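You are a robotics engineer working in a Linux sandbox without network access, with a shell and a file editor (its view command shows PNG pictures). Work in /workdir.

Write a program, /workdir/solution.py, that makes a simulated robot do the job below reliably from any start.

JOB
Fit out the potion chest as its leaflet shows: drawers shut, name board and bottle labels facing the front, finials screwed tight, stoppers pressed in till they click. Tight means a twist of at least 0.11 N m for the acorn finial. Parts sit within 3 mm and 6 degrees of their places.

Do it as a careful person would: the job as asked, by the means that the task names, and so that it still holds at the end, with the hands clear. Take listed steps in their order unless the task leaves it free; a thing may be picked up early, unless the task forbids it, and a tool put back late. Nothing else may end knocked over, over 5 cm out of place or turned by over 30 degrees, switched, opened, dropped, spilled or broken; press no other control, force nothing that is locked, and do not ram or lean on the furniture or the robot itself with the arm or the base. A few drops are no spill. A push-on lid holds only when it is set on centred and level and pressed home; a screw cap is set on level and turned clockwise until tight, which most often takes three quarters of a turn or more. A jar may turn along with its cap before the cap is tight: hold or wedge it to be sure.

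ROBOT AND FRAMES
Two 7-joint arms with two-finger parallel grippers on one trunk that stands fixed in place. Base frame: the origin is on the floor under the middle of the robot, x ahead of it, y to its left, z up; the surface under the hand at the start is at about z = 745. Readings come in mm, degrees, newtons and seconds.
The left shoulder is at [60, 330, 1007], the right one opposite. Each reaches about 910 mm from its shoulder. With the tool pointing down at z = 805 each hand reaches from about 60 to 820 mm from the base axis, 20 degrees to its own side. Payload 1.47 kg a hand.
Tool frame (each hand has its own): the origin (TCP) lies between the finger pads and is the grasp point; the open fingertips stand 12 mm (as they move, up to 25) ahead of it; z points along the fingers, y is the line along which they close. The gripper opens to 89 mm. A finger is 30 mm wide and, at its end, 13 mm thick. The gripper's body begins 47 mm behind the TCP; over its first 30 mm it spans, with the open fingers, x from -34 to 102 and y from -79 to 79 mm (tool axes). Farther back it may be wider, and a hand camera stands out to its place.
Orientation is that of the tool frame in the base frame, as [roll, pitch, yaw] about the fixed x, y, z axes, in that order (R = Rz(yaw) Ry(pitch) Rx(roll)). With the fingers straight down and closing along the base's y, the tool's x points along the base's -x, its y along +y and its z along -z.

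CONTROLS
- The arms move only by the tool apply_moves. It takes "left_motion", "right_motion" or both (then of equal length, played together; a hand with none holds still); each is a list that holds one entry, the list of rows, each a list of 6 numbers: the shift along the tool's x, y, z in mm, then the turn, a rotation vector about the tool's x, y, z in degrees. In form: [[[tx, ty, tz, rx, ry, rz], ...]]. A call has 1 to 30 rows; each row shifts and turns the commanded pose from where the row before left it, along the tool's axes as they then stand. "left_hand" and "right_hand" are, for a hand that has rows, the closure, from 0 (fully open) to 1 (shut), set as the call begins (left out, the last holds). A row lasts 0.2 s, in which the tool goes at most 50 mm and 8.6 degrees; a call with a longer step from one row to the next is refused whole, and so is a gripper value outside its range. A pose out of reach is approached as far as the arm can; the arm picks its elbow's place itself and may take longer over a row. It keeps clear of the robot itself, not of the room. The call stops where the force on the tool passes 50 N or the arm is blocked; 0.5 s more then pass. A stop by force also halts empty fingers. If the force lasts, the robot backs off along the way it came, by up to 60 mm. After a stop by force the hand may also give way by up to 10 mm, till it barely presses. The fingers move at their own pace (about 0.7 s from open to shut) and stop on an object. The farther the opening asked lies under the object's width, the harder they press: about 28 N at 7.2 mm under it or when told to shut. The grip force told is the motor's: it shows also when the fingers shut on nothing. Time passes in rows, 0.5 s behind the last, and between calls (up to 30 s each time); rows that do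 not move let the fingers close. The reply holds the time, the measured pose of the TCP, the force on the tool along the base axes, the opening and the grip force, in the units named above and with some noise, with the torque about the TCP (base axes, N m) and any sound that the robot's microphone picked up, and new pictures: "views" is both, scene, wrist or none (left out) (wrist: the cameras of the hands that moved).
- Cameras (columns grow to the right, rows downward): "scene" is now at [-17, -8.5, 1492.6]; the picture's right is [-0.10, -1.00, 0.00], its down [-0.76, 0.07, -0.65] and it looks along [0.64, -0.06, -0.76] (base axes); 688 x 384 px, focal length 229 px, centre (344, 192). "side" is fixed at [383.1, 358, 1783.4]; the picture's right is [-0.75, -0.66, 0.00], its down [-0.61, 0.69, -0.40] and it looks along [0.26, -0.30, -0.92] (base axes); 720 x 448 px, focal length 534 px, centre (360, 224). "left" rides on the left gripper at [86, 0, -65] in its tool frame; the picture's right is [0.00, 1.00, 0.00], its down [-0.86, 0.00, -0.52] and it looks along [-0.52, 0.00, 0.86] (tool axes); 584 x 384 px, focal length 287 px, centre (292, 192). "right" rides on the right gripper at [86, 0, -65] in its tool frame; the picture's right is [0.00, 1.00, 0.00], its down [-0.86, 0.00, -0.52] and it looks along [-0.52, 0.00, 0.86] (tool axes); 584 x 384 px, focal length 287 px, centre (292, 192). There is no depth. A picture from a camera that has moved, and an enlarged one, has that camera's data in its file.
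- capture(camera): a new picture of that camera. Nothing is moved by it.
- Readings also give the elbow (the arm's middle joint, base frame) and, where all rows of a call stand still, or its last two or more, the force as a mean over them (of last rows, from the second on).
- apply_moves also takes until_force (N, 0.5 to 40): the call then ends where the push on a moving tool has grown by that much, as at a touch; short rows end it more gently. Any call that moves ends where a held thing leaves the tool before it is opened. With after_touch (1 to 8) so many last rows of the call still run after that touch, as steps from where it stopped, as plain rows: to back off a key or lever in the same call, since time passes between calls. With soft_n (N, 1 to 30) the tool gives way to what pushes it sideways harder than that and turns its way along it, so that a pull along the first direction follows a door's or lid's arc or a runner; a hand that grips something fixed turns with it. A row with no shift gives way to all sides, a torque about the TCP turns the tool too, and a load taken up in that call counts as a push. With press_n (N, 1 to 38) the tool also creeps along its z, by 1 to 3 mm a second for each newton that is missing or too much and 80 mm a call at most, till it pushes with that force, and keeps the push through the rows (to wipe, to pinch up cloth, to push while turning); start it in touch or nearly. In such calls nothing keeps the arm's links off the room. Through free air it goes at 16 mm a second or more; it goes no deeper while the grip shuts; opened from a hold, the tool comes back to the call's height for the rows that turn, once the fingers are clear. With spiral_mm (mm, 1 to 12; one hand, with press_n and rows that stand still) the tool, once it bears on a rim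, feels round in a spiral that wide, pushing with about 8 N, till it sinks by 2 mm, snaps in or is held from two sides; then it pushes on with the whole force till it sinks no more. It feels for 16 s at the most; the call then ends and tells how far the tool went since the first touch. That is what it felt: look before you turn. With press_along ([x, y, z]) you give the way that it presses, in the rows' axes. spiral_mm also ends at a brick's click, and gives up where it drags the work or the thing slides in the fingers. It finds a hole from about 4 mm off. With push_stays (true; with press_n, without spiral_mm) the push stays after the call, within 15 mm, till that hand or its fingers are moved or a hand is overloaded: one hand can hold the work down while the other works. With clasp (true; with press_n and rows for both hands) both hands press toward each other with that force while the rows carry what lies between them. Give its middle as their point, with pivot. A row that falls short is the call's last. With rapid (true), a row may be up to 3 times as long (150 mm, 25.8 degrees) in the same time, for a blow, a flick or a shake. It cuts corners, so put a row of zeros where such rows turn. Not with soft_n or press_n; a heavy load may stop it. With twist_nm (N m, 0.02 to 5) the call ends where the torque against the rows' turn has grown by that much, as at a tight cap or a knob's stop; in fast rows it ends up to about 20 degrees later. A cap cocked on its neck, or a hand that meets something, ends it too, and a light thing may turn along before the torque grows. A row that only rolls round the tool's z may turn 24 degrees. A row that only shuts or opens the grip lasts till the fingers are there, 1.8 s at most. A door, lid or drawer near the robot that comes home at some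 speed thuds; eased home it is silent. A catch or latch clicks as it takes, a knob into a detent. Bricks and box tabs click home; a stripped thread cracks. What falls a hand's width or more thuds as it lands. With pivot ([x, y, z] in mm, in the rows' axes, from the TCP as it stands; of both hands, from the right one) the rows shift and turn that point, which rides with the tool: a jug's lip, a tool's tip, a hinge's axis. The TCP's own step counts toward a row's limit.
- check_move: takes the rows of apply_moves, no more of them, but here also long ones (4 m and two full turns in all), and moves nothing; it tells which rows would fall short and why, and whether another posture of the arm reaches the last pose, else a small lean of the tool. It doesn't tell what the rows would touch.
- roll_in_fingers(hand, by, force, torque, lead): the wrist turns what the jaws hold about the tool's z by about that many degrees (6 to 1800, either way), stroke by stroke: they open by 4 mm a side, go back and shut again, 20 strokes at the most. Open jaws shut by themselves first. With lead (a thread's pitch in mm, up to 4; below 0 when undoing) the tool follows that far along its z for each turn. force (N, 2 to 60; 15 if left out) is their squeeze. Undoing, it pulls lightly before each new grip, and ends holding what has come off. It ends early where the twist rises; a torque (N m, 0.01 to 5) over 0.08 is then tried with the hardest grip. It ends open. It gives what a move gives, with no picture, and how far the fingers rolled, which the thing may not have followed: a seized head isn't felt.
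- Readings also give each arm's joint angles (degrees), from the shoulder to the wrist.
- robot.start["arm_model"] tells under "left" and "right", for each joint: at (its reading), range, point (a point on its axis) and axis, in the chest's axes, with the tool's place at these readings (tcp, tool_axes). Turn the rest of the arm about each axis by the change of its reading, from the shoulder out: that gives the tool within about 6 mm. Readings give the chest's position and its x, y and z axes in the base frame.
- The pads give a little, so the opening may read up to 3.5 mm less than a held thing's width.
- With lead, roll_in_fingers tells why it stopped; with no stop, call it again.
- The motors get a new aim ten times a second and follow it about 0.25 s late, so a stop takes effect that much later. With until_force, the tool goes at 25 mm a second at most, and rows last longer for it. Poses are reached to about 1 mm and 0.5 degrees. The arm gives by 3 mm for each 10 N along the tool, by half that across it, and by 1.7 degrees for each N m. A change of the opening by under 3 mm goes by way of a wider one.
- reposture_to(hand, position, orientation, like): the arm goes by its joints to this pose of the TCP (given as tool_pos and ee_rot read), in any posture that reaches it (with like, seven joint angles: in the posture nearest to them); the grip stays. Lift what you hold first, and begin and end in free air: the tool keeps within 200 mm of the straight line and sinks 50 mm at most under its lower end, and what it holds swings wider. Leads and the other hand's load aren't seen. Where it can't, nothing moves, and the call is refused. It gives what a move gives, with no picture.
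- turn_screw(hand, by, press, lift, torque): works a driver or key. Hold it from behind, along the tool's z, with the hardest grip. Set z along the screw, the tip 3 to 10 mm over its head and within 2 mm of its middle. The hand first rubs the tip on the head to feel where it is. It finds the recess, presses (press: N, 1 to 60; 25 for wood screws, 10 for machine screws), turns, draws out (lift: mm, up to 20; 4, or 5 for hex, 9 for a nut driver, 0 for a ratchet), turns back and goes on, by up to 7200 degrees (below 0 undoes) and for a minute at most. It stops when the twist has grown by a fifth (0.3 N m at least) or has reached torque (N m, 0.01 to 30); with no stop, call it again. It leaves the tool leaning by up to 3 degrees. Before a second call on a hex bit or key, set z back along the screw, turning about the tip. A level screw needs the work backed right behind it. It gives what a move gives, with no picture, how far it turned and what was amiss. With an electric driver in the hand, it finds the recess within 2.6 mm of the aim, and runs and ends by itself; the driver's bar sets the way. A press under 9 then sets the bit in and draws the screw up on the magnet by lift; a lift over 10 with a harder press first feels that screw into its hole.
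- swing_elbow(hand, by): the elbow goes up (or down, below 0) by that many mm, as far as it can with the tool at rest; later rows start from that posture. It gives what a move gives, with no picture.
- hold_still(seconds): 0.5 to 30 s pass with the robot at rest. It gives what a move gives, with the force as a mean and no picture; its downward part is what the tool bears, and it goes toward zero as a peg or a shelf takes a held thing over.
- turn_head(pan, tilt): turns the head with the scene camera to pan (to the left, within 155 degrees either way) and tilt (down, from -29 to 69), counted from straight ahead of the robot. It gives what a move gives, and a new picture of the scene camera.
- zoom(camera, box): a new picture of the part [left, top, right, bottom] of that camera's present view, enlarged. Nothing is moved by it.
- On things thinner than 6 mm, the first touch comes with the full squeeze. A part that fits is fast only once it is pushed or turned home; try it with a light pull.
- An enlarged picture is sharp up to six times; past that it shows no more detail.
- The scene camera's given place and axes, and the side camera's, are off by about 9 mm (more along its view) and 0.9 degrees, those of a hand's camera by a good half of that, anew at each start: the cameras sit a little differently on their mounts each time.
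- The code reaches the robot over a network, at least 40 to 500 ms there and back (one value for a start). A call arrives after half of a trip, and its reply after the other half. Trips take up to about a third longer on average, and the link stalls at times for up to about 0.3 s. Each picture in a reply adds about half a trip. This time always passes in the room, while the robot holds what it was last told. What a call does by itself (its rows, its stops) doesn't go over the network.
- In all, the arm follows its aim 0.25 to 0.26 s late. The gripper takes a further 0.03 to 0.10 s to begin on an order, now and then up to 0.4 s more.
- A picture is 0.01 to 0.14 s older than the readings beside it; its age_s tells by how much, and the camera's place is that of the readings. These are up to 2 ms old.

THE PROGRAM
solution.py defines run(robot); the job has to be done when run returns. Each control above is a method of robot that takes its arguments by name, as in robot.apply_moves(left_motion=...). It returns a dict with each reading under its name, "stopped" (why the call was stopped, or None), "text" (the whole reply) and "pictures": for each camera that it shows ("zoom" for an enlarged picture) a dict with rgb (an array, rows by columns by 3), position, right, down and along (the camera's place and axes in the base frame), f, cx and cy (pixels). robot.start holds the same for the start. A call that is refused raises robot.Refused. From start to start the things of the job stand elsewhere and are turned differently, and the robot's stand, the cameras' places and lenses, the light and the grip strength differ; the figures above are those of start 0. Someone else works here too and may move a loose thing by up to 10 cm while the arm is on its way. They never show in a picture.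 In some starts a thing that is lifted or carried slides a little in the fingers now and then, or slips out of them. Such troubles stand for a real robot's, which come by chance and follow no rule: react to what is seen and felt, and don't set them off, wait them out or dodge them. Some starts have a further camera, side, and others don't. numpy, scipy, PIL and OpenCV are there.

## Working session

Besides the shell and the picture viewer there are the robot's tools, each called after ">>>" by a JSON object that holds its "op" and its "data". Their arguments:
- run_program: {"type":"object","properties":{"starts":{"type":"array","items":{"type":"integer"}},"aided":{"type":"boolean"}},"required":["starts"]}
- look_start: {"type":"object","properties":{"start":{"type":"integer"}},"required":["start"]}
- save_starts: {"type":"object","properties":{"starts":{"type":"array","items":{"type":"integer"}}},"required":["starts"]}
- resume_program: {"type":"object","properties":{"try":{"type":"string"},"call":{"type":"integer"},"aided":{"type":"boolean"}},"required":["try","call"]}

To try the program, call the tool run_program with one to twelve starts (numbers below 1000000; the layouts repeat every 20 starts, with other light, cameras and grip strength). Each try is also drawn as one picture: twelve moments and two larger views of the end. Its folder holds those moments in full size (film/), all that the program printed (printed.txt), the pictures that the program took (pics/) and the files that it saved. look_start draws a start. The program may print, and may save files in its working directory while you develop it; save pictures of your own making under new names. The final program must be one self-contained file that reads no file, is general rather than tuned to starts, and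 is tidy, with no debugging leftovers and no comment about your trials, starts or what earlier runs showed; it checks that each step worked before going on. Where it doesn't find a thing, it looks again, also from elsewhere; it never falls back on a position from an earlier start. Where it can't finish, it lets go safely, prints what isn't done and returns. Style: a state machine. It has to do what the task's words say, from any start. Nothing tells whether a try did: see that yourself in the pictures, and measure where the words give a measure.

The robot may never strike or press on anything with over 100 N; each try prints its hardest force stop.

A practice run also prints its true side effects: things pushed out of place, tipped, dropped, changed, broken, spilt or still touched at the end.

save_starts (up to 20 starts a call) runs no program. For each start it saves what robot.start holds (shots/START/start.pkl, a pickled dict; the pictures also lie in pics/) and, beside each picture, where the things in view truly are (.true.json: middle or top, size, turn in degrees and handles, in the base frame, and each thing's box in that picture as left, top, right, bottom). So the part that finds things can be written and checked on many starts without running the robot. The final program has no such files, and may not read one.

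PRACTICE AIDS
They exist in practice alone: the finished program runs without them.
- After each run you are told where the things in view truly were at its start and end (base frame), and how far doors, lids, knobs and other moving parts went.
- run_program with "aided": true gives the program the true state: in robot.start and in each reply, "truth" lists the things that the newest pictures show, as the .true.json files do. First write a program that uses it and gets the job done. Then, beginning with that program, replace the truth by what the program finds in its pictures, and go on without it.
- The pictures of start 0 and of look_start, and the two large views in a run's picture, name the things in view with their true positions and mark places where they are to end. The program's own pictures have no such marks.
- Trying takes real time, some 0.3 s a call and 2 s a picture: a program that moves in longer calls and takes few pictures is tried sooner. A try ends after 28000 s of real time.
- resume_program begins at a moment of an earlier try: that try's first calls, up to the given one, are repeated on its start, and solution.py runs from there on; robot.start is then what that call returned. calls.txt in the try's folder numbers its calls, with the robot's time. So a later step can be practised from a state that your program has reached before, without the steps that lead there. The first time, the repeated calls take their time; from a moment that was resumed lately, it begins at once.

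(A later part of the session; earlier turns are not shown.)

View /workdir/tmp/m.png

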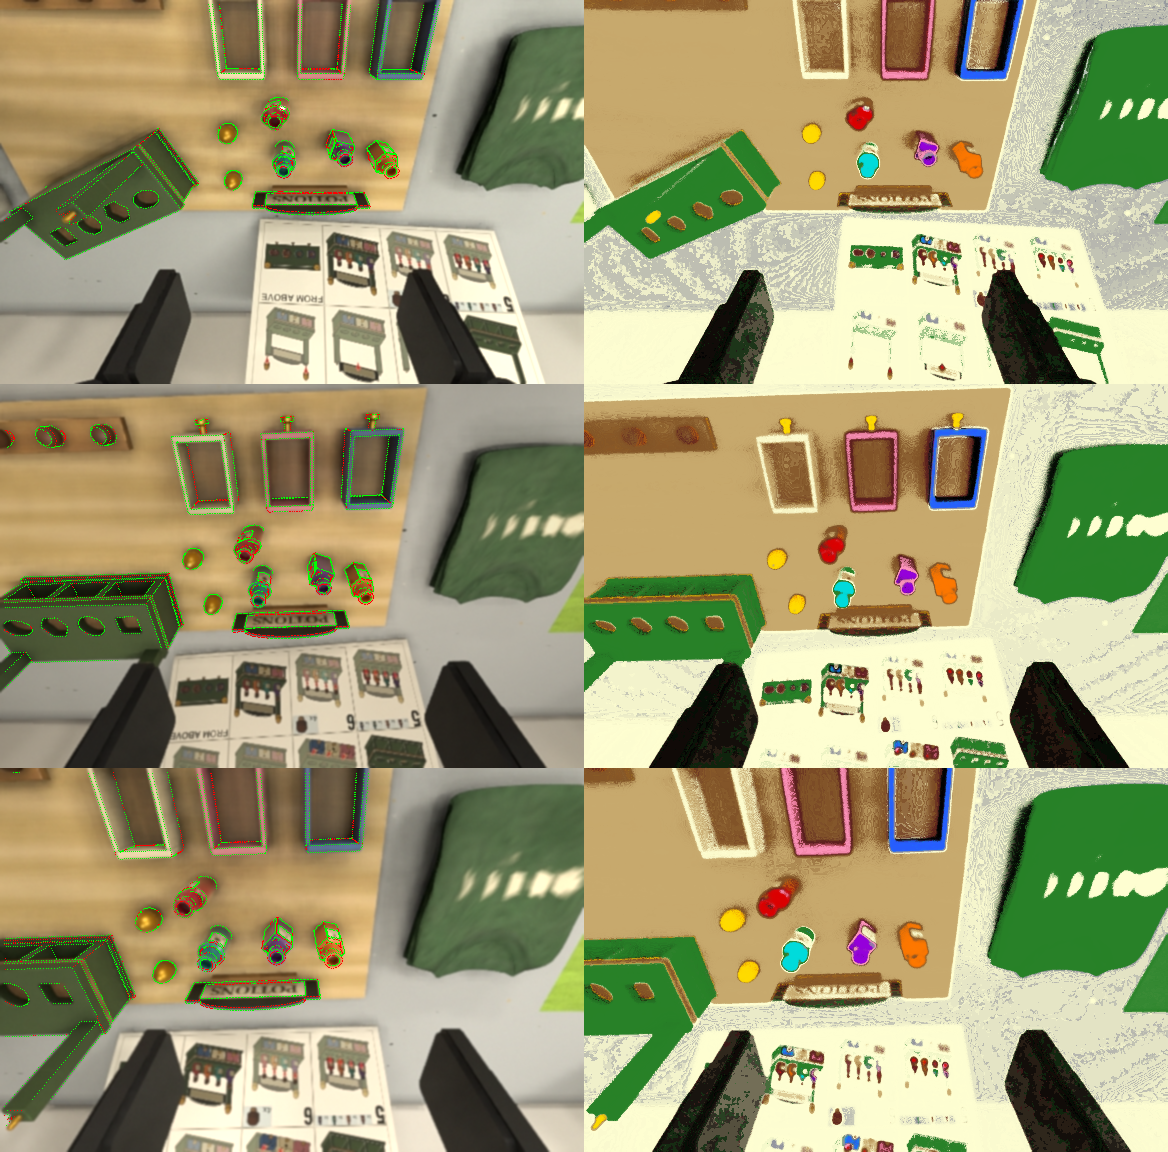

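```bash
cd /workdir; ls; ls src tmp runs; wc -l src/*.py tmp/*.py
```

```text
pics
runs
shots
solution.py
src
start0
tmp
runs:
002_start0
003_start0
004_start0
005_start0
006_start3
007_start2
008_start8
009_start8

src:
a_head.py
b_colours.py
c_models.py
d_vision.py

tmp:
arm.py
base.py
eyes.pkl
fitchest.py
fitparts.py
lay.py
lib.py
m.png
m2.png
mont.py
pfit.py
r_cf0.png
r_cf1.png
r_ck0.png
r_cp0.png
r_cp2.png
r_cp3.png
r_ct0.png
r_dr1.png
r_fi0.png
r_leafz0.png
r_leafz1.png
r_leafz2.png
r_leafz3.png
r_nb0.png
r_nb1.png
rect.py
scene0.png
scene1.png
sfm.py
side0.png
side1.png
t1.py
  169 src/a_head.py
   47 src/b_colours.py
  111 src/c_models.py
  247 src/d_vision.py
   74 tmp/arm.py
   45 tmp/base.py
   25 tmp/fitchest.py
   50 tmp/fitparts.py
   23 tmp/lay.py
   32 tmp/lib.py
   11 tmp/mont.py
  109 tmp/pfit.py
   30 tmp/rect.py
   46 tmp/sfm.py
   13 tmp/t1.py
 1032 total
```

```bash
cd /workdir; cat src/a_head.py src/b_colours.py src/c_models.py
```

```text
"""Fits out the potion chest as its leaflet shows.

The order is the leaflet's: drawers, name board, finials, bottles, stoppers.
Things are found by fitting models of them to the hand cameras' pictures, and
a state machine (class Job) takes each part from where it lies to its place.

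Lengths are in mm, angles in degrees, forces in N.  A pose is a 4 x 4 matrix.
The chest's axes are x to the right, y to the back and z up, seen from its
front; every part has the same axes when it sits in its place.
"""
from dataclasses import dataclass, field
from functools import lru_cache
from itertools import product

import cv2
import numpy as np
from scipy.spatial import ConvexHull, cKDTree
from scipy.spatial.transform import Rotation


# ------------------------------------------------------------------ geometry

def pose(place=(0, 0, 0), turn=(0, 0, 0)):
    """The pose with this origin and this rotation vector."""
    matrix = np.eye(4)
    matrix[:3, :3] = cv2.Rodrigues(np.radians(np.array(turn, float)))[0]
    matrix[:3, 3] = place
    return matrix


def upright(place, yaw=0.0):
    return pose(place, (0, 0, yaw))


def inverse(matrix):
    return np.linalg.inv(matrix)


def apply(matrix, points):
    return np.asarray(points, float) @ matrix[:3, :3].T + matrix[:3, 3]


def rotation_of(matrix):
    return Rotation.from_matrix(matrix[:3, :3]).as_rotvec(degrees=True)


def yaw_of(matrix):
    return np.degrees(np.arctan2(matrix[1, 0], matrix[0, 0]))


def tilt_of(matrix):
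    """The angle between a pose's z and its parent's."""
    return np.degrees(np.arccos(np.clip(matrix[2, 2], -1, 1)))


def wrap(angle):
    return (angle + 180) % 360 - 180


def length(vector):
    return float(np.linalg.norm(vector))


def unit(vectors):
    return vectors / np.maximum(np.linalg.norm(vectors, axis=-1, keepdims=True), 1e-9)


def nudged(matrix, shift, turn=(0, 0, 0)):
    """The pose shifted, and turned about its own origin, in its parent's axes."""
    result = pose(turn=turn) @ matrix
    result[:3, 3] = matrix[:3, 3] + shift
    return result


def raised(matrix, height):
    return nudged(matrix, (0, 0, height))


def between(first, last, step, turn):
    """Poses from after the first to the last, at most a step and a turn apart."""
    shift = last[:3, 3] - first[:3, 3]
    angle = rotation_of(last @ inverse(first))
    count = max(1, int(np.ceil(max(length(shift) / step, length(angle) / turn))))
    return [nudged(first, shift * i / count, angle * i / count) for i in range(1, count + 1)]


def box(x0, x1, y0, y1, z0, z1):
    return np.array(list(product((x0, x1), (y0, y1), (z0, z1))), float)


def oval(half_x, half_y, corners=32):
    angles = np.arange(corners) * 2 * np.pi / corners
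    return np.c_[half_x * np.cos(angles), half_y * np.sin(angles)]


def rounded_square(half, radius):
    arc = radius * oval(1, 1, 12)[:4] + half - radius
    return np.vstack([arc * signs for signs in product((1, -1), repeat=2)])


def loft(outline, *levels):
    """An outline repeated at each (scale, height)."""
    return np.vstack([np.c_[outline * scale, np.full(len(outline), z)] for scale, z in levels])


def lathe(*levels):
    """A round body through each (radius, height)."""
    return loft(oval(1, 1), *levels)


class Shape:
    """A thing's model: convex pieces, each given as (colour, corner points)."""

    def __init__(self, pieces, spacing=1.5):
        self.colours = [COLOUR_INDEX[colour] for colour, _ in pieces]
        self.corners = np.vstack([points for _, points in pieces])
        self.low, self.high = self.corners.min(0), self.corners.max(0)
        self.middle = (self.low + self.high) / 2
        self.radius = np.linalg.norm(self.corners - self.middle, axis=1).max()
        self.hulls = [ConvexHull(points) for _, points in pieces]
        self.planes = [np.unique(np.round(hull.equations, 5), axis=0) for hull in self.hulls]
        self.balls = [(hull.points.mean(0), np.linalg.norm(hull.points - hull.points.mean(0), axis=1).max())
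                      for hull in self.hulls]
        self.spacing = spacing

    @property
    @lru_cache(maxsize=None)
    def edges(self):
        """Rows of a point on an edge, the edge's direction and the normals of its two faces."""
        rows = []
        for hull in self.hulls:
            normals = hull.equations[:, :3]
            for face, neighbours in enumerate(hull.neighbors):
                for opposite, other in enumerate(neighbours):
                    if other > face and normals[face] @ normals[other] < 0.9999:
                        start, end = hull.points[np.delete(hull.simplices[face], opposite)]
                        count = round(length(end - start) / self.spacing)
                        rows += [(start + (end - start) * (i + 0.5) / count, unit(end - start),
                                  normals[face], normals[other]) for i in range(count)]
        return np.array(rows)

    @property
    @lru_cache(maxsize=None)
    def cloud(self):
        """Points all over the surface, for checking clearances."""
        points, gap = [], 2 * self.spacing
        for hull in self.hulls:
            for triangle in hull.points[hull.simplices]:
                count = int(np.linalg.norm(triangle - np.roll(triangle, 1, 0), axis=1).max() / gap) + 1
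                i, j = np.triu_indices(count + 1)
                points.append(np.c_[i, j - i, count - j] / count @ triangle)
        points = np.vstack(points)
        return points[np.unique(np.floor(points / gap), axis=0, return_index=True)[1]]

    def cast(self, where, origin, rays):
        """For unit rays from an origin: the distance, colour and normal of what each hits first."""
        origin, rays = apply(inverse(where), origin), rays @ where[:3, :3]
        depth, colour, normal = np.full(len(rays), np.inf), np.full(len(rays), -1), np.zeros((len(rays), 3))
        for planes, (centre, radius), paint in zip(self.planes, self.balls, self.colours):
            towards = centre - origin
            near = np.flatnonzero(towards @ towards - (rays @ towards) ** 2 < radius ** 2)
            slope = rays[near] @ planes[:, :3].T + 1e-12
            crossing = -(planes[:, :3] @ origin + planes[:, 3]) / slope
            entries = np.where(slope < 0, crossing, -np.inf)
            entry = entries.max(1, initial=0.0)
            hit = (entry < np.where(slope > 0, crossing, np.inf).min(1)) & (entry < depth[near])
            depth[near[hit]], colour[near[hit]] = entry[hit], paint
            normal[near[hit]] = planes[entries[hit].argmax(1), :3]
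        return depth, colour, normal


# ------------------------------------------------------------------- colours

# Hue, saturation and log brightness of each material, each with its spread,
# in a picture that is balanced so that the project board shows as BOARD_RGB.
BOARD_RGB = np.array([190.0, 158.0, 104.0])
COLOURS = {
    "board": (38, 3, 0.45, 0.05, 0.0, 0.2),
    "grey": (220, 180, 0.05, 0.06, -0.1, 0.3),
    "black": (40, 180, 0.1, 0.15, -1.6, 0.35),
    "wood": (29, 4, 0.55, 0.08, -0.45, 0.25),
    "green": (95, 12, 0.33, 0.08, -0.9, 0.45),
    "cream": (44, 6, 0.22, 0.06, -0.1, 0.3),
    "pink": (345, 7, 0.42, 0.08, -0.15, 0.35),
    "blue": (218, 7, 0.58, 0.1, -0.45, 0.4),
    "gold": (41, 4, 0.82, 0.1, -0.2, 0.4),
    "purple": (272, 12, 0.55, 0.12, -0.6, 0.35),
    "teal": (177, 12, 0.58, 0.14, -0.55, 0.35),
    "orange": (24, 4, 0.78, 0.08, -0.25, 0.35),
    "red": (354, 7, 0.7, 0.08, -0.4, 0.35),
    "cork": (17, 6, 0.52, 0.1, -0.95, 0.35),
}
COLOUR_INDEX = {name: index for index, name in enumerate(COLOURS)}
COLOUR_STEP = 4


def hue_saturation_brightness(rgb):
    hsv = cv2.cvtColor(np.float32(rgb).reshape(1, -1, 3), cv2.COLOR_RGB2HSV)[0]
    return hsv[:, 0], hsv[:, 1], np.log((hsv[:, 2] + 1) / BOARD_RGB[0])


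@lru_cache(maxsize=None)
def colour_table():
    """For each cell of the RGB cube, the probability of each material."""
    cells = (np.indices((256 // COLOUR_STEP,) * 3).reshape(3, -1).T + 0.5) * COLOUR_STEP
    hue, saturation, brightness = hue_saturation_brightness(cells)
    grain = 2.5 / cells.max(1)
    columns = []
    for mean_h, spread_h, mean_s, spread_s, mean_b, spread_b in COLOURS.values():
        spread_h = np.minimum(np.hypot(spread_h, 50 * grain / (saturation + 0.02)), 130)
        spread_s = np.hypot(spread_s, grain)
        distance = ((wrap(hue - mean_h) / spread_h) ** 2 + ((saturation - mean_s) / spread_s) ** 2
                    + ((brightness - mean_b) / spread_b) ** 2)
        columns.append((1 + distance / 8) ** -5.5 / (spread_h * spread_s * spread_b))
    table = np.array(columns, np.float32).T
    return table / (table.sum(1, keepdims=True) + 1e-4)


# ------------------------------------------------------------------- the kit

BOARD_HALF = np.array([310.0, 170.0])
BOARD_THICKNESS = 9.0
BAY_FLOOR, BAY_FRONT, BAY_PITCH = 16.4, -45.0, 66.25
CHEST_TOP, SOCKET_FLOOR, SOCKET_Y = 76.9, 64.0, -13.15
POST_X, POST_Y, POST_TOP, SLOT_FLOOR = 95.5, 39.0, 189.5, 148.4
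STUD_X, STUD_TOP = 97.5, 201.0
DRAWER_HALF = np.array([27.85, 42.8])
KNOB_LENGTH, KNOB_HEIGHT = 15.3, 12.5
BOTTLE_HEIGHT, PLUG_LENGTH = 70.0, 10.0

# For each bottle: its outline, its label's half width and its socket's x.
BOTTLES = {
    "purple": (rounded_square(13.43, 2.6), 9.7, -75.0),
    "teal": (oval(15.46, 15.46, 48), 9.7, -25.0),
    "orange": (oval(17.13, 17.13, 6), 7.3, 25.0),
    "red": (oval(17.9, 12.2, 48), 9.7, 75.0),
}


def chest_shape():
    ceiling = 55.2
    pieces = [("green", box(-108, 108, -47.1, 50.9, 64.1, CHEST_TOP)),
              ("wood", box(-106, 106, BAY_FRONT, 49.4, ceiling, 64.1)),
              ("green", box(-106, 106, 43, 49.4, BAY_FLOOR, ceiling)),
              ("green", box(-106, 106, BAY_FRONT, 49.4, 9, BAY_FLOOR)),
              ("green", np.vstack([box(-110, 110, -49, 50.9, 0, 6.5), box(-107.5, 107.5, -46.5, 49.9, 0, 9.5)]))]
    for side in (-1, 1):
        pieces += [("green", points * (side, 1, 1)) for points in (
            box(28.65, 37.6, BAY_FRONT, 43, BAY_FLOOR, ceiling), box(94.9, 106, BAY_FRONT, 43, BAY_FLOOR, ceiling),
            box(85, 106, 30, 47.9, CHEST_TOP, SLOT_FLOOR), box(90, 106, 30, 47.9, SLOT_FLOOR, POST_TOP),
            box(85, 90, 30, 36, SLOT_FLOOR, POST_TOP), box(85, 90, 41.9, 47.9, SLOT_FLOOR, POST_TOP))]
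        pieces.append(("gold", lathe((2.9, POST_TOP), (2.9, STUD_TOP - 1), (2, STUD_TOP)) + (side * STUD_X, POST_Y, 0)))
    for outline, _, x in BOTTLES.values():
        mouth = outline + 0.95 * unit(outline)
        pieces.append(("wood", loft(mouth, (1, CHEST_TOP - 0.1), (1, CHEST_TOP + 0.02)) + (x, SOCKET_Y, 0)))
    return Shape(pieces, spacing=3.0)


def drawer_shape(colour):
    x, y = DRAWER_HALF
    pieces = [(colour, box(-x, x, -y, 5.6 - y, 0, 38)),
              (colour, np.vstack([box(-x, x, y - 7, y - 4, 0, 38), box(1.5 - x, x - 1.5, y - 7, y, 1.5, 36.5)])),
              (colour, box(-x, 3.8 - x, 5.6 - y, y - 7, 0, 38)), (colour, box(x - 3.8, x, 5.6 - y, y - 7, 0, 38)),
              (colour, box(3.8 - x, x - 3.8, 5.6 - y, y - 7, 0, 1)),
              ("wood", box(3.8 - x, x - 3.8, 5.6 - y, y - 7, 1, 3.5))]
    on_front = pose((0, -y, KNOB_HEIGHT), (90, 0, 0))
    pieces += [("gold", apply(on_front, lathe((3.3, 0), (3.3, 10)))),
               ("gold", apply(on_front, lathe((7.2, 10), (7.2, 14), (5.1, KNOB_LENGTH))))]
    return Shape(pieces, spacing=2.0)


def name_board_shape():
    arch = loft(oval(69.7, 17.8, 40)[:21] + (0, 40), (1, -2.4), (1, 2.4))[:, [0, 2, 1]]
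    return Shape([("black", box(-89, 89, -2.4, 2.4, 0, 40)), ("black", arch),
                  ("cream", box(-70.1, 70.1, -2.5, -2.3, 6, 37.5))], spacing=2.0)


def bottle_shape(colour):
    outline, half, _ = BOTTLES[colour]
    front = outline[outline[:, 1] < -0.5 * outline[:, 1].max()]
    front = front[np.argsort(front[:, 0])]
    across = np.linspace(-half, half, 7)
    label = np.c_[across, np.interp(across, *front.T)]
    label = np.vstack([label - (0, 0.15), label[[0, -1]] + (0, 0.3)])
    return Shape([(colour, loft(outline, (1, 0), (1, 47.1), (0.8, 50))), (colour, lathe((11.25, 50), (8.1, 57.7))),
                  (colour, lathe((8.1, 57.7), (9.8, BOTTLE_HEIGHT))), ("cream", loft(label, (1, 21.4), (1, 42.6))),
                  ("black", lathe((6.9, BOTTLE_HEIGHT - 0.1), (6.9, BOTTLE_HEIGHT + 0.02)))])


def finial_shape():
    return Shape([("gold", lathe((10.5, 0), (12.3, 2), (13, 5), (13, 13.5))),
                  ("gold", lathe((12.3, 13.5), (12, 18.5), (10.4, 24), (7, 29), (1.5, 33)))])


def stopper_shape():
    return Shape([("cork", lathe((10.5, PLUG_LENGTH), (10.5, 23), (8, 26.5))),
                  ("wood", lathe((5.5, 0), (6.5, 1.5), (6.5, PLUG_LENGTH)))])


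def fixture_shapes():
    """What is fixed to the project board, in the board's axes: the stoppers' rack and the name board's stand."""
    rack = Shape([("wood", box(35, 265, -146, -114, 0, 12))], spacing=3.0)
    stand = Shape([("wood", box(-210, -90, 119, 132.2, 0, 12)), ("wood", box(-210, -90, 137.8, 151, 0, 12))], spacing=3.0)
    return rack, stand


def fingertip_reach(opening):
    """How far the fingertips stand ahead of the TCP; the finger links swing on an arc."""
    return np.sqrt(55 ** 2 - (opening / 2 - 9) ** 2) - 30.04


def gripper_boxes(opening):
    """The gripper as boxes (x0, x1, y0, y1, z0, z1) in the tool's axes, the fingers first."""
    inner, tip = opening / 2, fingertip_reach(opening)
    one_side = [(-15, 15, inner, inner + 13, tip - 32, tip), (-18, 18, inner, inner + 22, tip - 50, tip - 32),
                (-20, 20, inner, inner + 35, tip - 70, tip - 50)]
    boxes = [(x0, x1, *sorted((side * y0, side * y1)), z0, z1)
             for x0, x1, y0, y1, z0, z1 in one_side for side in (1, -1)]
    return np.array(boxes + [(-34, 34, -50, 50, -77, -47), (-42, 42, -58, 58, -150, -77), (-50, 50, -50, 50, -300, -150),
                             (60, 106, -22, 22, -100, -45), (34, 106, -15, 15, -165, -100)], float)


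@lru_cache(maxsize=None)
def finger_shape(opening):
    """The fingers as the hand's own camera sees them."""
    grown = gripper_boxes(opening)[:6] + (-1, 1, -0.3, 0.3, -1, 1)
    return Shape([("black", box(*limits)) for limits in grown])
```

```bash
cd /workdir; cat src/d_vision.py tmp/lib.py tmp/t1.py tmp/lay.py
```

```text
# -------------------------------------------------------------------- vision

@dataclass(eq=False)
class Eye:
    """What is learnt about a camera: how it sits off its nominal mount, its lens and its colour balance."""
    mount: np.ndarray = field(default_factory=pose)
    lens: float = 1.0
    gain: np.ndarray = None


@dataclass(eq=False)
class Body:
    """A modelled thing and where it is believed to be."""
    shape: Shape
    where: np.ndarray = None

    @property
    def middle(self):
        return apply(self.where, self.shape.middle)


class View:
    """One picture, with the bodies (the hand's fingers) that hide part of it."""

    def __init__(self, picture, eye, blinds=()):
        self.eye, self.blinds = eye, list(blinds)
        self.nominal = pose(picture["position"])
        axes = np.array([picture["right"], picture["down"], picture["along"]]).T
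        self.nominal[:3, :3] = Rotation.from_matrix(axes).as_matrix()
        self.focal, self.centre = picture["f"], np.array([picture["cx"], picture["cy"]])
        self.size = np.array(picture["rgb"].shape[1::-1])
        self.raw = cv2.GaussianBlur(np.float32(picture["rgb"]), (0, 0), 0.7)
        if eye.gain is None:
            eye.gain = self.balance()
        self.image = self.raw * np.float32(eye.gain)
        levels = 256 // COLOUR_STEP
        cells = self.image * np.minimum(1, 255 / (self.image.max(2, keepdims=True) + 1e-3)) // COLOUR_STEP
        self.cells = np.int32(cells) @ np.int32([levels ** 2, levels, 1])

    def balance(self):
        """The gains that give the project board, the largest bright tan area, its nominal colour."""
        pixels = self.raw[::2, ::2].reshape(-1, 3)
        hue, saturation, brightness = hue_saturation_brightness(pixels)
        tan = (hue > 22) & (hue < 62) & (saturation > 0.28) & (saturation < 0.68)
        if tan.sum() < 200:
            return np.ones(3)
        logs = np.log(pixels[tan] + 1)
        mode = np.median(logs[brightness[tan] > np.percentile(brightness[tan], 70)], axis=0)
        for _ in range(5):
            gaps = logs - mode
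            near = (np.ptp(gaps, axis=1) < 0.1) & (np.abs(gaps.mean(1)) < 0.2)
            mode = logs[near].mean(0) if near.any() else mode
        return BOARD_RGB / np.exp(mode)

    @property
    def camera(self):
        return self.nominal @ self.eye.mount

    def project(self, points):
        local = apply(inverse(self.camera), points)
        return self.centre + self.focal * self.eye.lens * local[..., :2] / np.maximum(local[..., 2:], 1)

    def rays(self, pixels):
        flat = (pixels - self.centre) / (self.focal * self.eye.lens)
        return unit(np.concatenate([flat, np.ones_like(flat[..., :1])], -1)) @ self.camera[:3, :3].T

    def on_level(self, pixels, height):
        """Where the pixels' rays meet the level plane at this height."""
        origin, rays = self.camera[:3, 3], self.rays(pixels)
        return origin + rays * (height - origin[2]) / np.minimum(rays[..., 2:], -1e-3)

    def scale(self, point):
        """Pixels for each mm at a point."""
        return self.focal / max(apply(inverse(self.camera), point)[2], 30)

    def shows(self, pixels, margin=2):
        return ((pixels > margin) & (pixels < self.size - margin)).all(-1)

    def cells_at(self, pixels):
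        spots = np.clip(pixels, 0, self.size - 1).astype(int)
        return self.cells[spots[..., 1], spots[..., 0]]

    def hidden_behind(self, rays, others):
        """How far each ray gets before it meets a finger or one of the other bodies."""
        depth, origin = np.full(len(rays), np.inf), self.camera[:3, 3]
        for body in self.blinds + list(others):
            towards = body.middle - origin
            if (towards @ towards - (rays @ towards) ** 2 < body.shape.radius ** 2).any():
                depth = np.minimum(depth, body.shape.cast(body.where, origin, rays)[0])
        return depth


GROUND = [COLOUR_INDEX[name] for name in ("board", "grey")]


def compare(shape, poses, view, others=(), reach=0.0):
    """Slides the shape's image at each pose over the picture, by up to reach.

    Gives for each pose: how well its colours agree (-1 to 1), the share of it
    that is in sight, and the pose shifted, level, to where they agree best.
    """
    middle = np.mean([apply(where, shape.middle) for where in poses], axis=0)
    cell = shape.radius / 20
    inner, slide = 27, int(reach / cell)
    step, centre = cell * view.scale(middle), view.project(middle)
    count = np.arange(-inner - slide, inner + slide + 1)
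    grid = centre + step * np.stack(np.meshgrid(count, count), -1)
    origin, rays = view.camera[:3, 3], view.rays(grid)
    blocked = view.hidden_behind(rays.reshape(-1, 3), others).reshape(len(count), -1)
    in_sight = np.float32(view.shows(grid, 0) & (blocked > length(middle - origin)))
    chances = colour_table()[view.cells_at(grid)]
    own = sorted(set(shape.colours))
    against = 0.3 + 0.7 * chances[..., sorted(set(own + GROUND))].sum(-1)
    evidence = {colour: (2 * chances[..., colour] - against) * in_sight for colour in own}
    spill = -chances[..., shape.colours[0]] * in_sight
    core = rays[slide:len(count) - slide, slide:len(count) - slide].reshape(-1, 3)
    results = []
    for where in poses:
        drawn = shape.cast(where, origin, core)[1].reshape(2 * inner + 1, -1)
        mask = np.float32(drawn >= 0)
        layers = [(evidence[colour], np.float32(drawn == colour)) for colour in own]
        layers.append((spill, cv2.dilate(mask, np.ones((7, 7))) - mask))
        total = sum(cv2.matchTemplate(layer, stencil, cv2.TM_CCORR) for layer, stencil in layers)
        row, column = np.unravel_index(total.argmax(), total.shape)
        seen = (in_sight[row:row + len(mask), column:column + len(mask)] * mask).sum()
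        shift = view.on_level(centre + step * np.array([column - slide, row - slide]), middle[2]) - middle
        results.append((total[row, column] / max(seen, 0.3 * mask.sum(), 1), seen / max(mask.sum(), 1),
                        nudged(where, shift)))
    return results


def match_edges(body, view, others, reach):
    """Seeks each of the body's visible edge points in the picture, up to reach pixels across the edge.

    Gives the points (in the body's axes), the directions of search, the pixels found and their weights.
    """
    origin = view.camera[:3, 3]
    points, along, first, second = body.shape.edges.transpose(1, 0, 2)
    towards = unit(apply(inverse(body.where), origin) - points)
    facing = np.array([(first * towards).sum(1), (second * towards).sum(1)])
    sharp = (first * second).sum(1) < 0.9
    keep = (facing.prod(0) < 0) | (sharp & (facing.max(0) > 0.05))
    keep &= view.shows(view.project(apply(body.where, points)), 4)
    points, along = points[keep], along[keep]
    world = apply(body.where, points)
    pixels = view.project(world)
    tangent = unit(view.project(apply(body.where, points + 0.05 * along)) - pixels)
    across = tangent @ [[0, 1], [-1, 0]]

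    # An edge shows where the model differs on its two sides and nothing stands in front.
    distance = np.linalg.norm(world - origin, axis=1)
    sides = [body.shape.cast(body.where, origin, view.rays(pixels + side * 0.6 * across)) for side in (-1, 1)]
    (depth_a, colour_a, normal_a), (depth_b, colour_b, normal_b) = sides
    slack = 1.0 + 4 / view.scale(body.middle)
    nearest, farthest = np.minimum(depth_a, depth_b), np.maximum(depth_a, depth_b)
    keep = (nearest > distance - slack) & (nearest < distance + 4 * slack)
    keep &= (colour_a != colour_b) | ((normal_a * normal_b).sum(1) < 0.9) | (farthest > nearest + 2 * slack)
    keep &= view.hidden_behind(view.rays(pixels), others) > distance - 0.5
    points, pixels, tangent, across = points[keep], pixels[keep], tangent[keep], across[keep]
    colour_a, colour_b = colour_a[keep, None], colour_b[keep, None]
    if not len(points):
        return points, across, pixels, np.zeros(0)

    offsets = np.arange(-np.ceil(reach) - 3, np.ceil(reach) + 3.1, 0.5)
    line = pixels[:, None] + offsets[None, :, None] * across[:, None]
    profile = np.mean([cv2.remap(view.image, np.float32(line + shift * tangent[:, None] - 0.5), None, cv2.INTER_LINEAR,
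                                 borderMode=cv2.BORDER_REPLICATE) for shift in (-1.2, 0, 1.2)], axis=0)
    contrast = np.linalg.norm(profile[:, 2:] - profile[:, :-2], axis=2)[:, 4:-4]
    cells = view.cells_at(line)

    def belongs(colour, other):
        chance = colour_table()[cells, np.where(colour < 0, other, colour)]
        return np.where(colour < 0, 1 - chance, chance)

    before, after = belongs(colour_a, colour_b), belongs(colour_b, colour_a)
    agreement = (before[:, :-12] + before[:, 3:-9]) * (after[:, 12:] + after[:, 9:-3]) / 4
    offsets, left, peak, right = offsets[6:-6], contrast[:, :-2], contrast[:, 1:-1], contrast[:, 2:]
    strength = np.sqrt(np.minimum(peak / 25, 1))
    merit = strength * (peak >= left) * (peak >= right) * (peak > 2) * (0.2 + agreement)
    best = np.arange(len(points)), (merit * np.exp(-(offsets / reach) ** 2)).argmax(1)
    found = offsets[best[1]] + 0.25 * (left - right)[best] / np.minimum((left - 2 * peak + right)[best], -1e-6)
    return points, across, pixels + np.clip(found, -reach, reach)[:, None] * across, merit[best]


RESTING = (20, 20, 0.3, 0.05, 0.05, 20)
LOOSE = (20, 20, 20, 20, 20, 20)


def refine(bodies, views, others=(), slack=RESTING, axes=np.eye(4), reach=4.0, eye=None):
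    """Moves the bodies, and with eye also that camera's calibration, till their edges lie on the pictures'.

    slack tells how far each may shift along and turn about the given axes, and reach how far
    off (mm) they may be.  Gives for each body the share of its edge points that were found in place.
    """
    frame = axes[:3, :3]
    spread = np.r_[np.tile(slack, len(bodies)), (5, 5, 5, 1, 1, 1, 0.3) if eye else np.full(7, 1e-6)]
    moved = np.zeros(len(spread))
    for share in (1, 0.6, 0.35, 0.2, 0, 0):
        rows, gaps, weights, widths, owners = [], [], [], [], []
        for (index, body), view in product(enumerate(bodies), views):
            search = np.clip(share * reach * view.scale(body.middle), 2, 30)
            rest = [other for other in (*bodies, *others) if other is not body]
            points, across, found, weight = match_edges(body, view, rest, search)
            world = apply(body.where, points)
            local = apply(inverse(view.camera), world)
            flat = (across * local[:, :2]).sum(1) / local[:, 2]
            slope = view.focal * np.c_[across, -flat] / local[:, 2:]
            push = slope @ view.camera[:3, :3].T
            row = np.zeros((len(points), len(spread)))
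            row[:, 6 * index:6 * index + 6] = np.c_[push @ frame, np.radians(np.cross(world - body.middle, push) @ frame)]
            row[:, -7:] = np.c_[-slope, -np.radians(np.cross(local, slope)), view.focal * flat / 100]
            rows.append(row)
            gaps.append(((view.project(world) - found) * across).sum(1))
            weights.append(weight)
            widths.append(np.full(len(points), search / 4))
            owners.append(np.full(len(points), index))
        rows, gaps, weights, widths, owners = map(np.concatenate, (rows, gaps, weights, widths, owners))
        step = np.zeros(len(spread))
        for loosen in (4, 2, 1.5, 1, 1, 1):
            trust = 0.3 * weights / (1 + ((gaps + rows @ step) / (loosen * widths)) ** 2)
            step = -np.linalg.solve(rows.T @ (rows * trust[:, None]) + np.diag(spread ** -2.0),
                                    rows.T @ (trust * gaps) + moved / spread ** 2)
        moved += step
        for body, change in zip(bodies, step[:-7].reshape(-1, 2, 3) @ frame.T):
            middle = body.middle
            body.where = pose(middle + change[0], change[1]) @ pose(-middle) @ body.where
        if eye:
            eye.mount = eye.mount @ pose(step[-7:-4], step[-4:-1])
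            eye.lens *= 1 + step[-1] / 100
    in_place = (np.abs(gaps + rows @ step) < 0.9) & (weights > 0.05)
    return [in_place[owners == index].sum() / max((owners == index).sum(), 20) for index in range(len(bodies))]


def patches(shape, view, height):
    """The middles, on the given level, of the areas in the picture that have the shape's main colour."""
    mask = np.uint8(colour_table()[view.cells, shape.colours[0]] > 0.5)
    mask = cv2.morphologyEx(cv2.morphologyEx(mask, cv2.MORPH_OPEN, np.ones((2, 2))), cv2.MORPH_CLOSE, np.ones((5, 5)))
    _, _, stats, middles = cv2.connectedComponentsWithStats(mask)
    found = []
    for area, pixel in zip(stats[1:, cv2.CC_STAT_AREA], middles[1:]):
        point = view.on_level(pixel, height)
        size = area / (shape.radius * view.scale(point)) ** 2
        if 0.1 < size < 10:
            found.append((size, point))
    return [point for _, point in sorted(found, key=lambda entry: -entry[0])]
import glob,pickle,json,sys,os,time
for _f in sorted(glob.glob('/workdir/src/[a-y]_*.py')): exec(compile(open(_f).read(),_f,'exec'),globals())
np.set_printoptions(precision=2,suppress=True,linewidth=200)
sys.path.insert(0,'/workdir/tmp')
CAM=np.eye(4);CAM[:3,:3]=np.array([[0,1,0],[-.8555,0,-.5177],[-.5177,0,.8555]]).T;CAM[:3,3]=(86,0,-65)
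SH={'potion chest':chest_shape(),'potions name board':name_board_shape(),'acorn finial':finial_shape(),'cork stopper':stopper_shape()}
for c in('pink','cream','blue'): SH[c+' chest drawer']=drawer_shape(c)
for c in BOTTLES: SH[c+' potion bottle']=bottle_shape(c)
def mkview(p,eye,w=89):
    v=View(p,eye);v.tool=v.nominal@inverse(CAM);v.blinds=[Body(finger_shape(round(w)),v.tool)];return v
def truebodies(T):
    out=[]
    for t in T:
        if t['name'] in SH and not t.get('tilt'):
            s=SH[t['name']];W=upright((0,0,0),t['yaw']);W[:3,3]=np.array(t['centre'])-apply(W,s.middle)
            if abs(W[2,3]-754.3)<1.5: W[2,3]=754.3
            b=Body(s,W);b.name=t['name'];out.append(b)
    return out
def overlay(v,bodies,others=(),k=2):
    im=cv2.resize(np.uint8(np.clip(v.image,0,255)),None,fx=k,fy=k,interpolation=cv2.INTER_CUBIC)
    for b in bodies:
        P,n,f,w=match_edges(b,v,[o for o in (*bodies,*others) if o is not b],2)
        U=v.project(apply(b.where,P))
        for u,e,ww in zip(U,np.abs(((U-f)*n).sum(1)),w):
            cv2.circle(im,(int(u[0]*k),int(u[1]*k)),1 if k>1 else 0,(0,255,0) if e<.9 and ww>.05 else (255,0,0),-1)
    return im
def show(ims,cols=2,name='m.png'):
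    ims=list(ims)+[ims[0]*0]*(-len(ims)%cols)
    cv2.imwrite('/workdir/tmp/'+name,np.vstack([np.hstack(ims[i:i+cols]) for i in range(0,len(ims),cols)])[...,::-1])
PAL=np.array([(200,170,110),(150,150,160),(0,0,0),(130,85,40),(40,130,40),(255,255,210),(255,150,190),(40,90,255),(255,220,0),(150,0,220),(0,220,220),(255,120,0),(220,0,0),(90,30,30)])
def classes(v):
    P=colour_table()[v.cells];return np.uint8(P@PAL[:P.shape[-1]]+(1-P.sum(-1,keepdims=True))*np.array([255,255,255]))
from lib import *
from lay import things
out=[];ims=[]
for s in range(40):
    st=pickle.load(open(f'/workdir/shots/{s}/start.pkl','rb'))
    for c in('left','right'):
        eye=Eye();v=mkview(st['pictures'][c],eye);B=truebodies(things(s))
        t=time.time()
        q=refine(B,[v],slack=(.3,.3,.1,.01,.01,.3),reach=14,eye=eye);q=refine(B,[v],slack=(.3,.3,.1,.01,.01,.3),reach=4,eye=eye)
        print(s,c,eye.gain,eye.mount[:3,3],rotation_of(eye.mount),round(eye.lens,4),np.round(np.median(q),2),round(time.time()-t,1))
        out.append((s,c,eye.mount,eye.lens,eye.gain))
        if s in(2,13,25) and c=='left': ims+=[overlay(v,B,k=1),classes(v)]
pickle.dump(out,open('/workdir/tmp/eyes.pkl','wb'));show(ims)
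import json,glob,numpy as np,pickle
def things(s):
    T={}
    for c in ['scene','left','right','side']:
        try: t=json.load(open(f'/workdir/shots/{s}/pics/000_{c}.true.json'))
        except: continue
        for th in t['things']:
            if 'size' in th: T[(th['name'],tuple(th['centre']))]=th
    return list(T.values())
if __name__=='__main__':
  for s in range(20):
    T=things(s)
    b=[t for t in T if t['name']=='chest project board']
    st=pickle.load(open(f'/workdir/shots/{s}/start.pkl','rb'))
    if not b: print(s,'noboard',[t['name'] for t in T]); continue
    b=b[0]; a=np.radians(b['yaw']); R=np.array([[np.cos(a),np.sin(a)],[-np.sin(a),np.cos(a)]])
    out=f"{s:2d} board {b['centre']} yaw {b['yaw']} {'side' in st['pictures']} sh {st['chest position']} f {st['pictures']['left']['f']}\n    "
    for t in sorted(T,key=lambda t:t['name']):
        if t is b or t['name']=='cork stopper': continue
        p=R@(np.array(t['centre'][:2])-b['centre'][:2])
        nm=t['name'].split()[0][:4] if t['name']!='potion chest' else 'CHEST'
        out+=f"{nm}({p[0]:.0f},{p[1]:.0f},{(t['yaw']-b['yaw']+180)%360-180:.0f}{',T' if t['tilt'] else ''}) "
    print(out)
```

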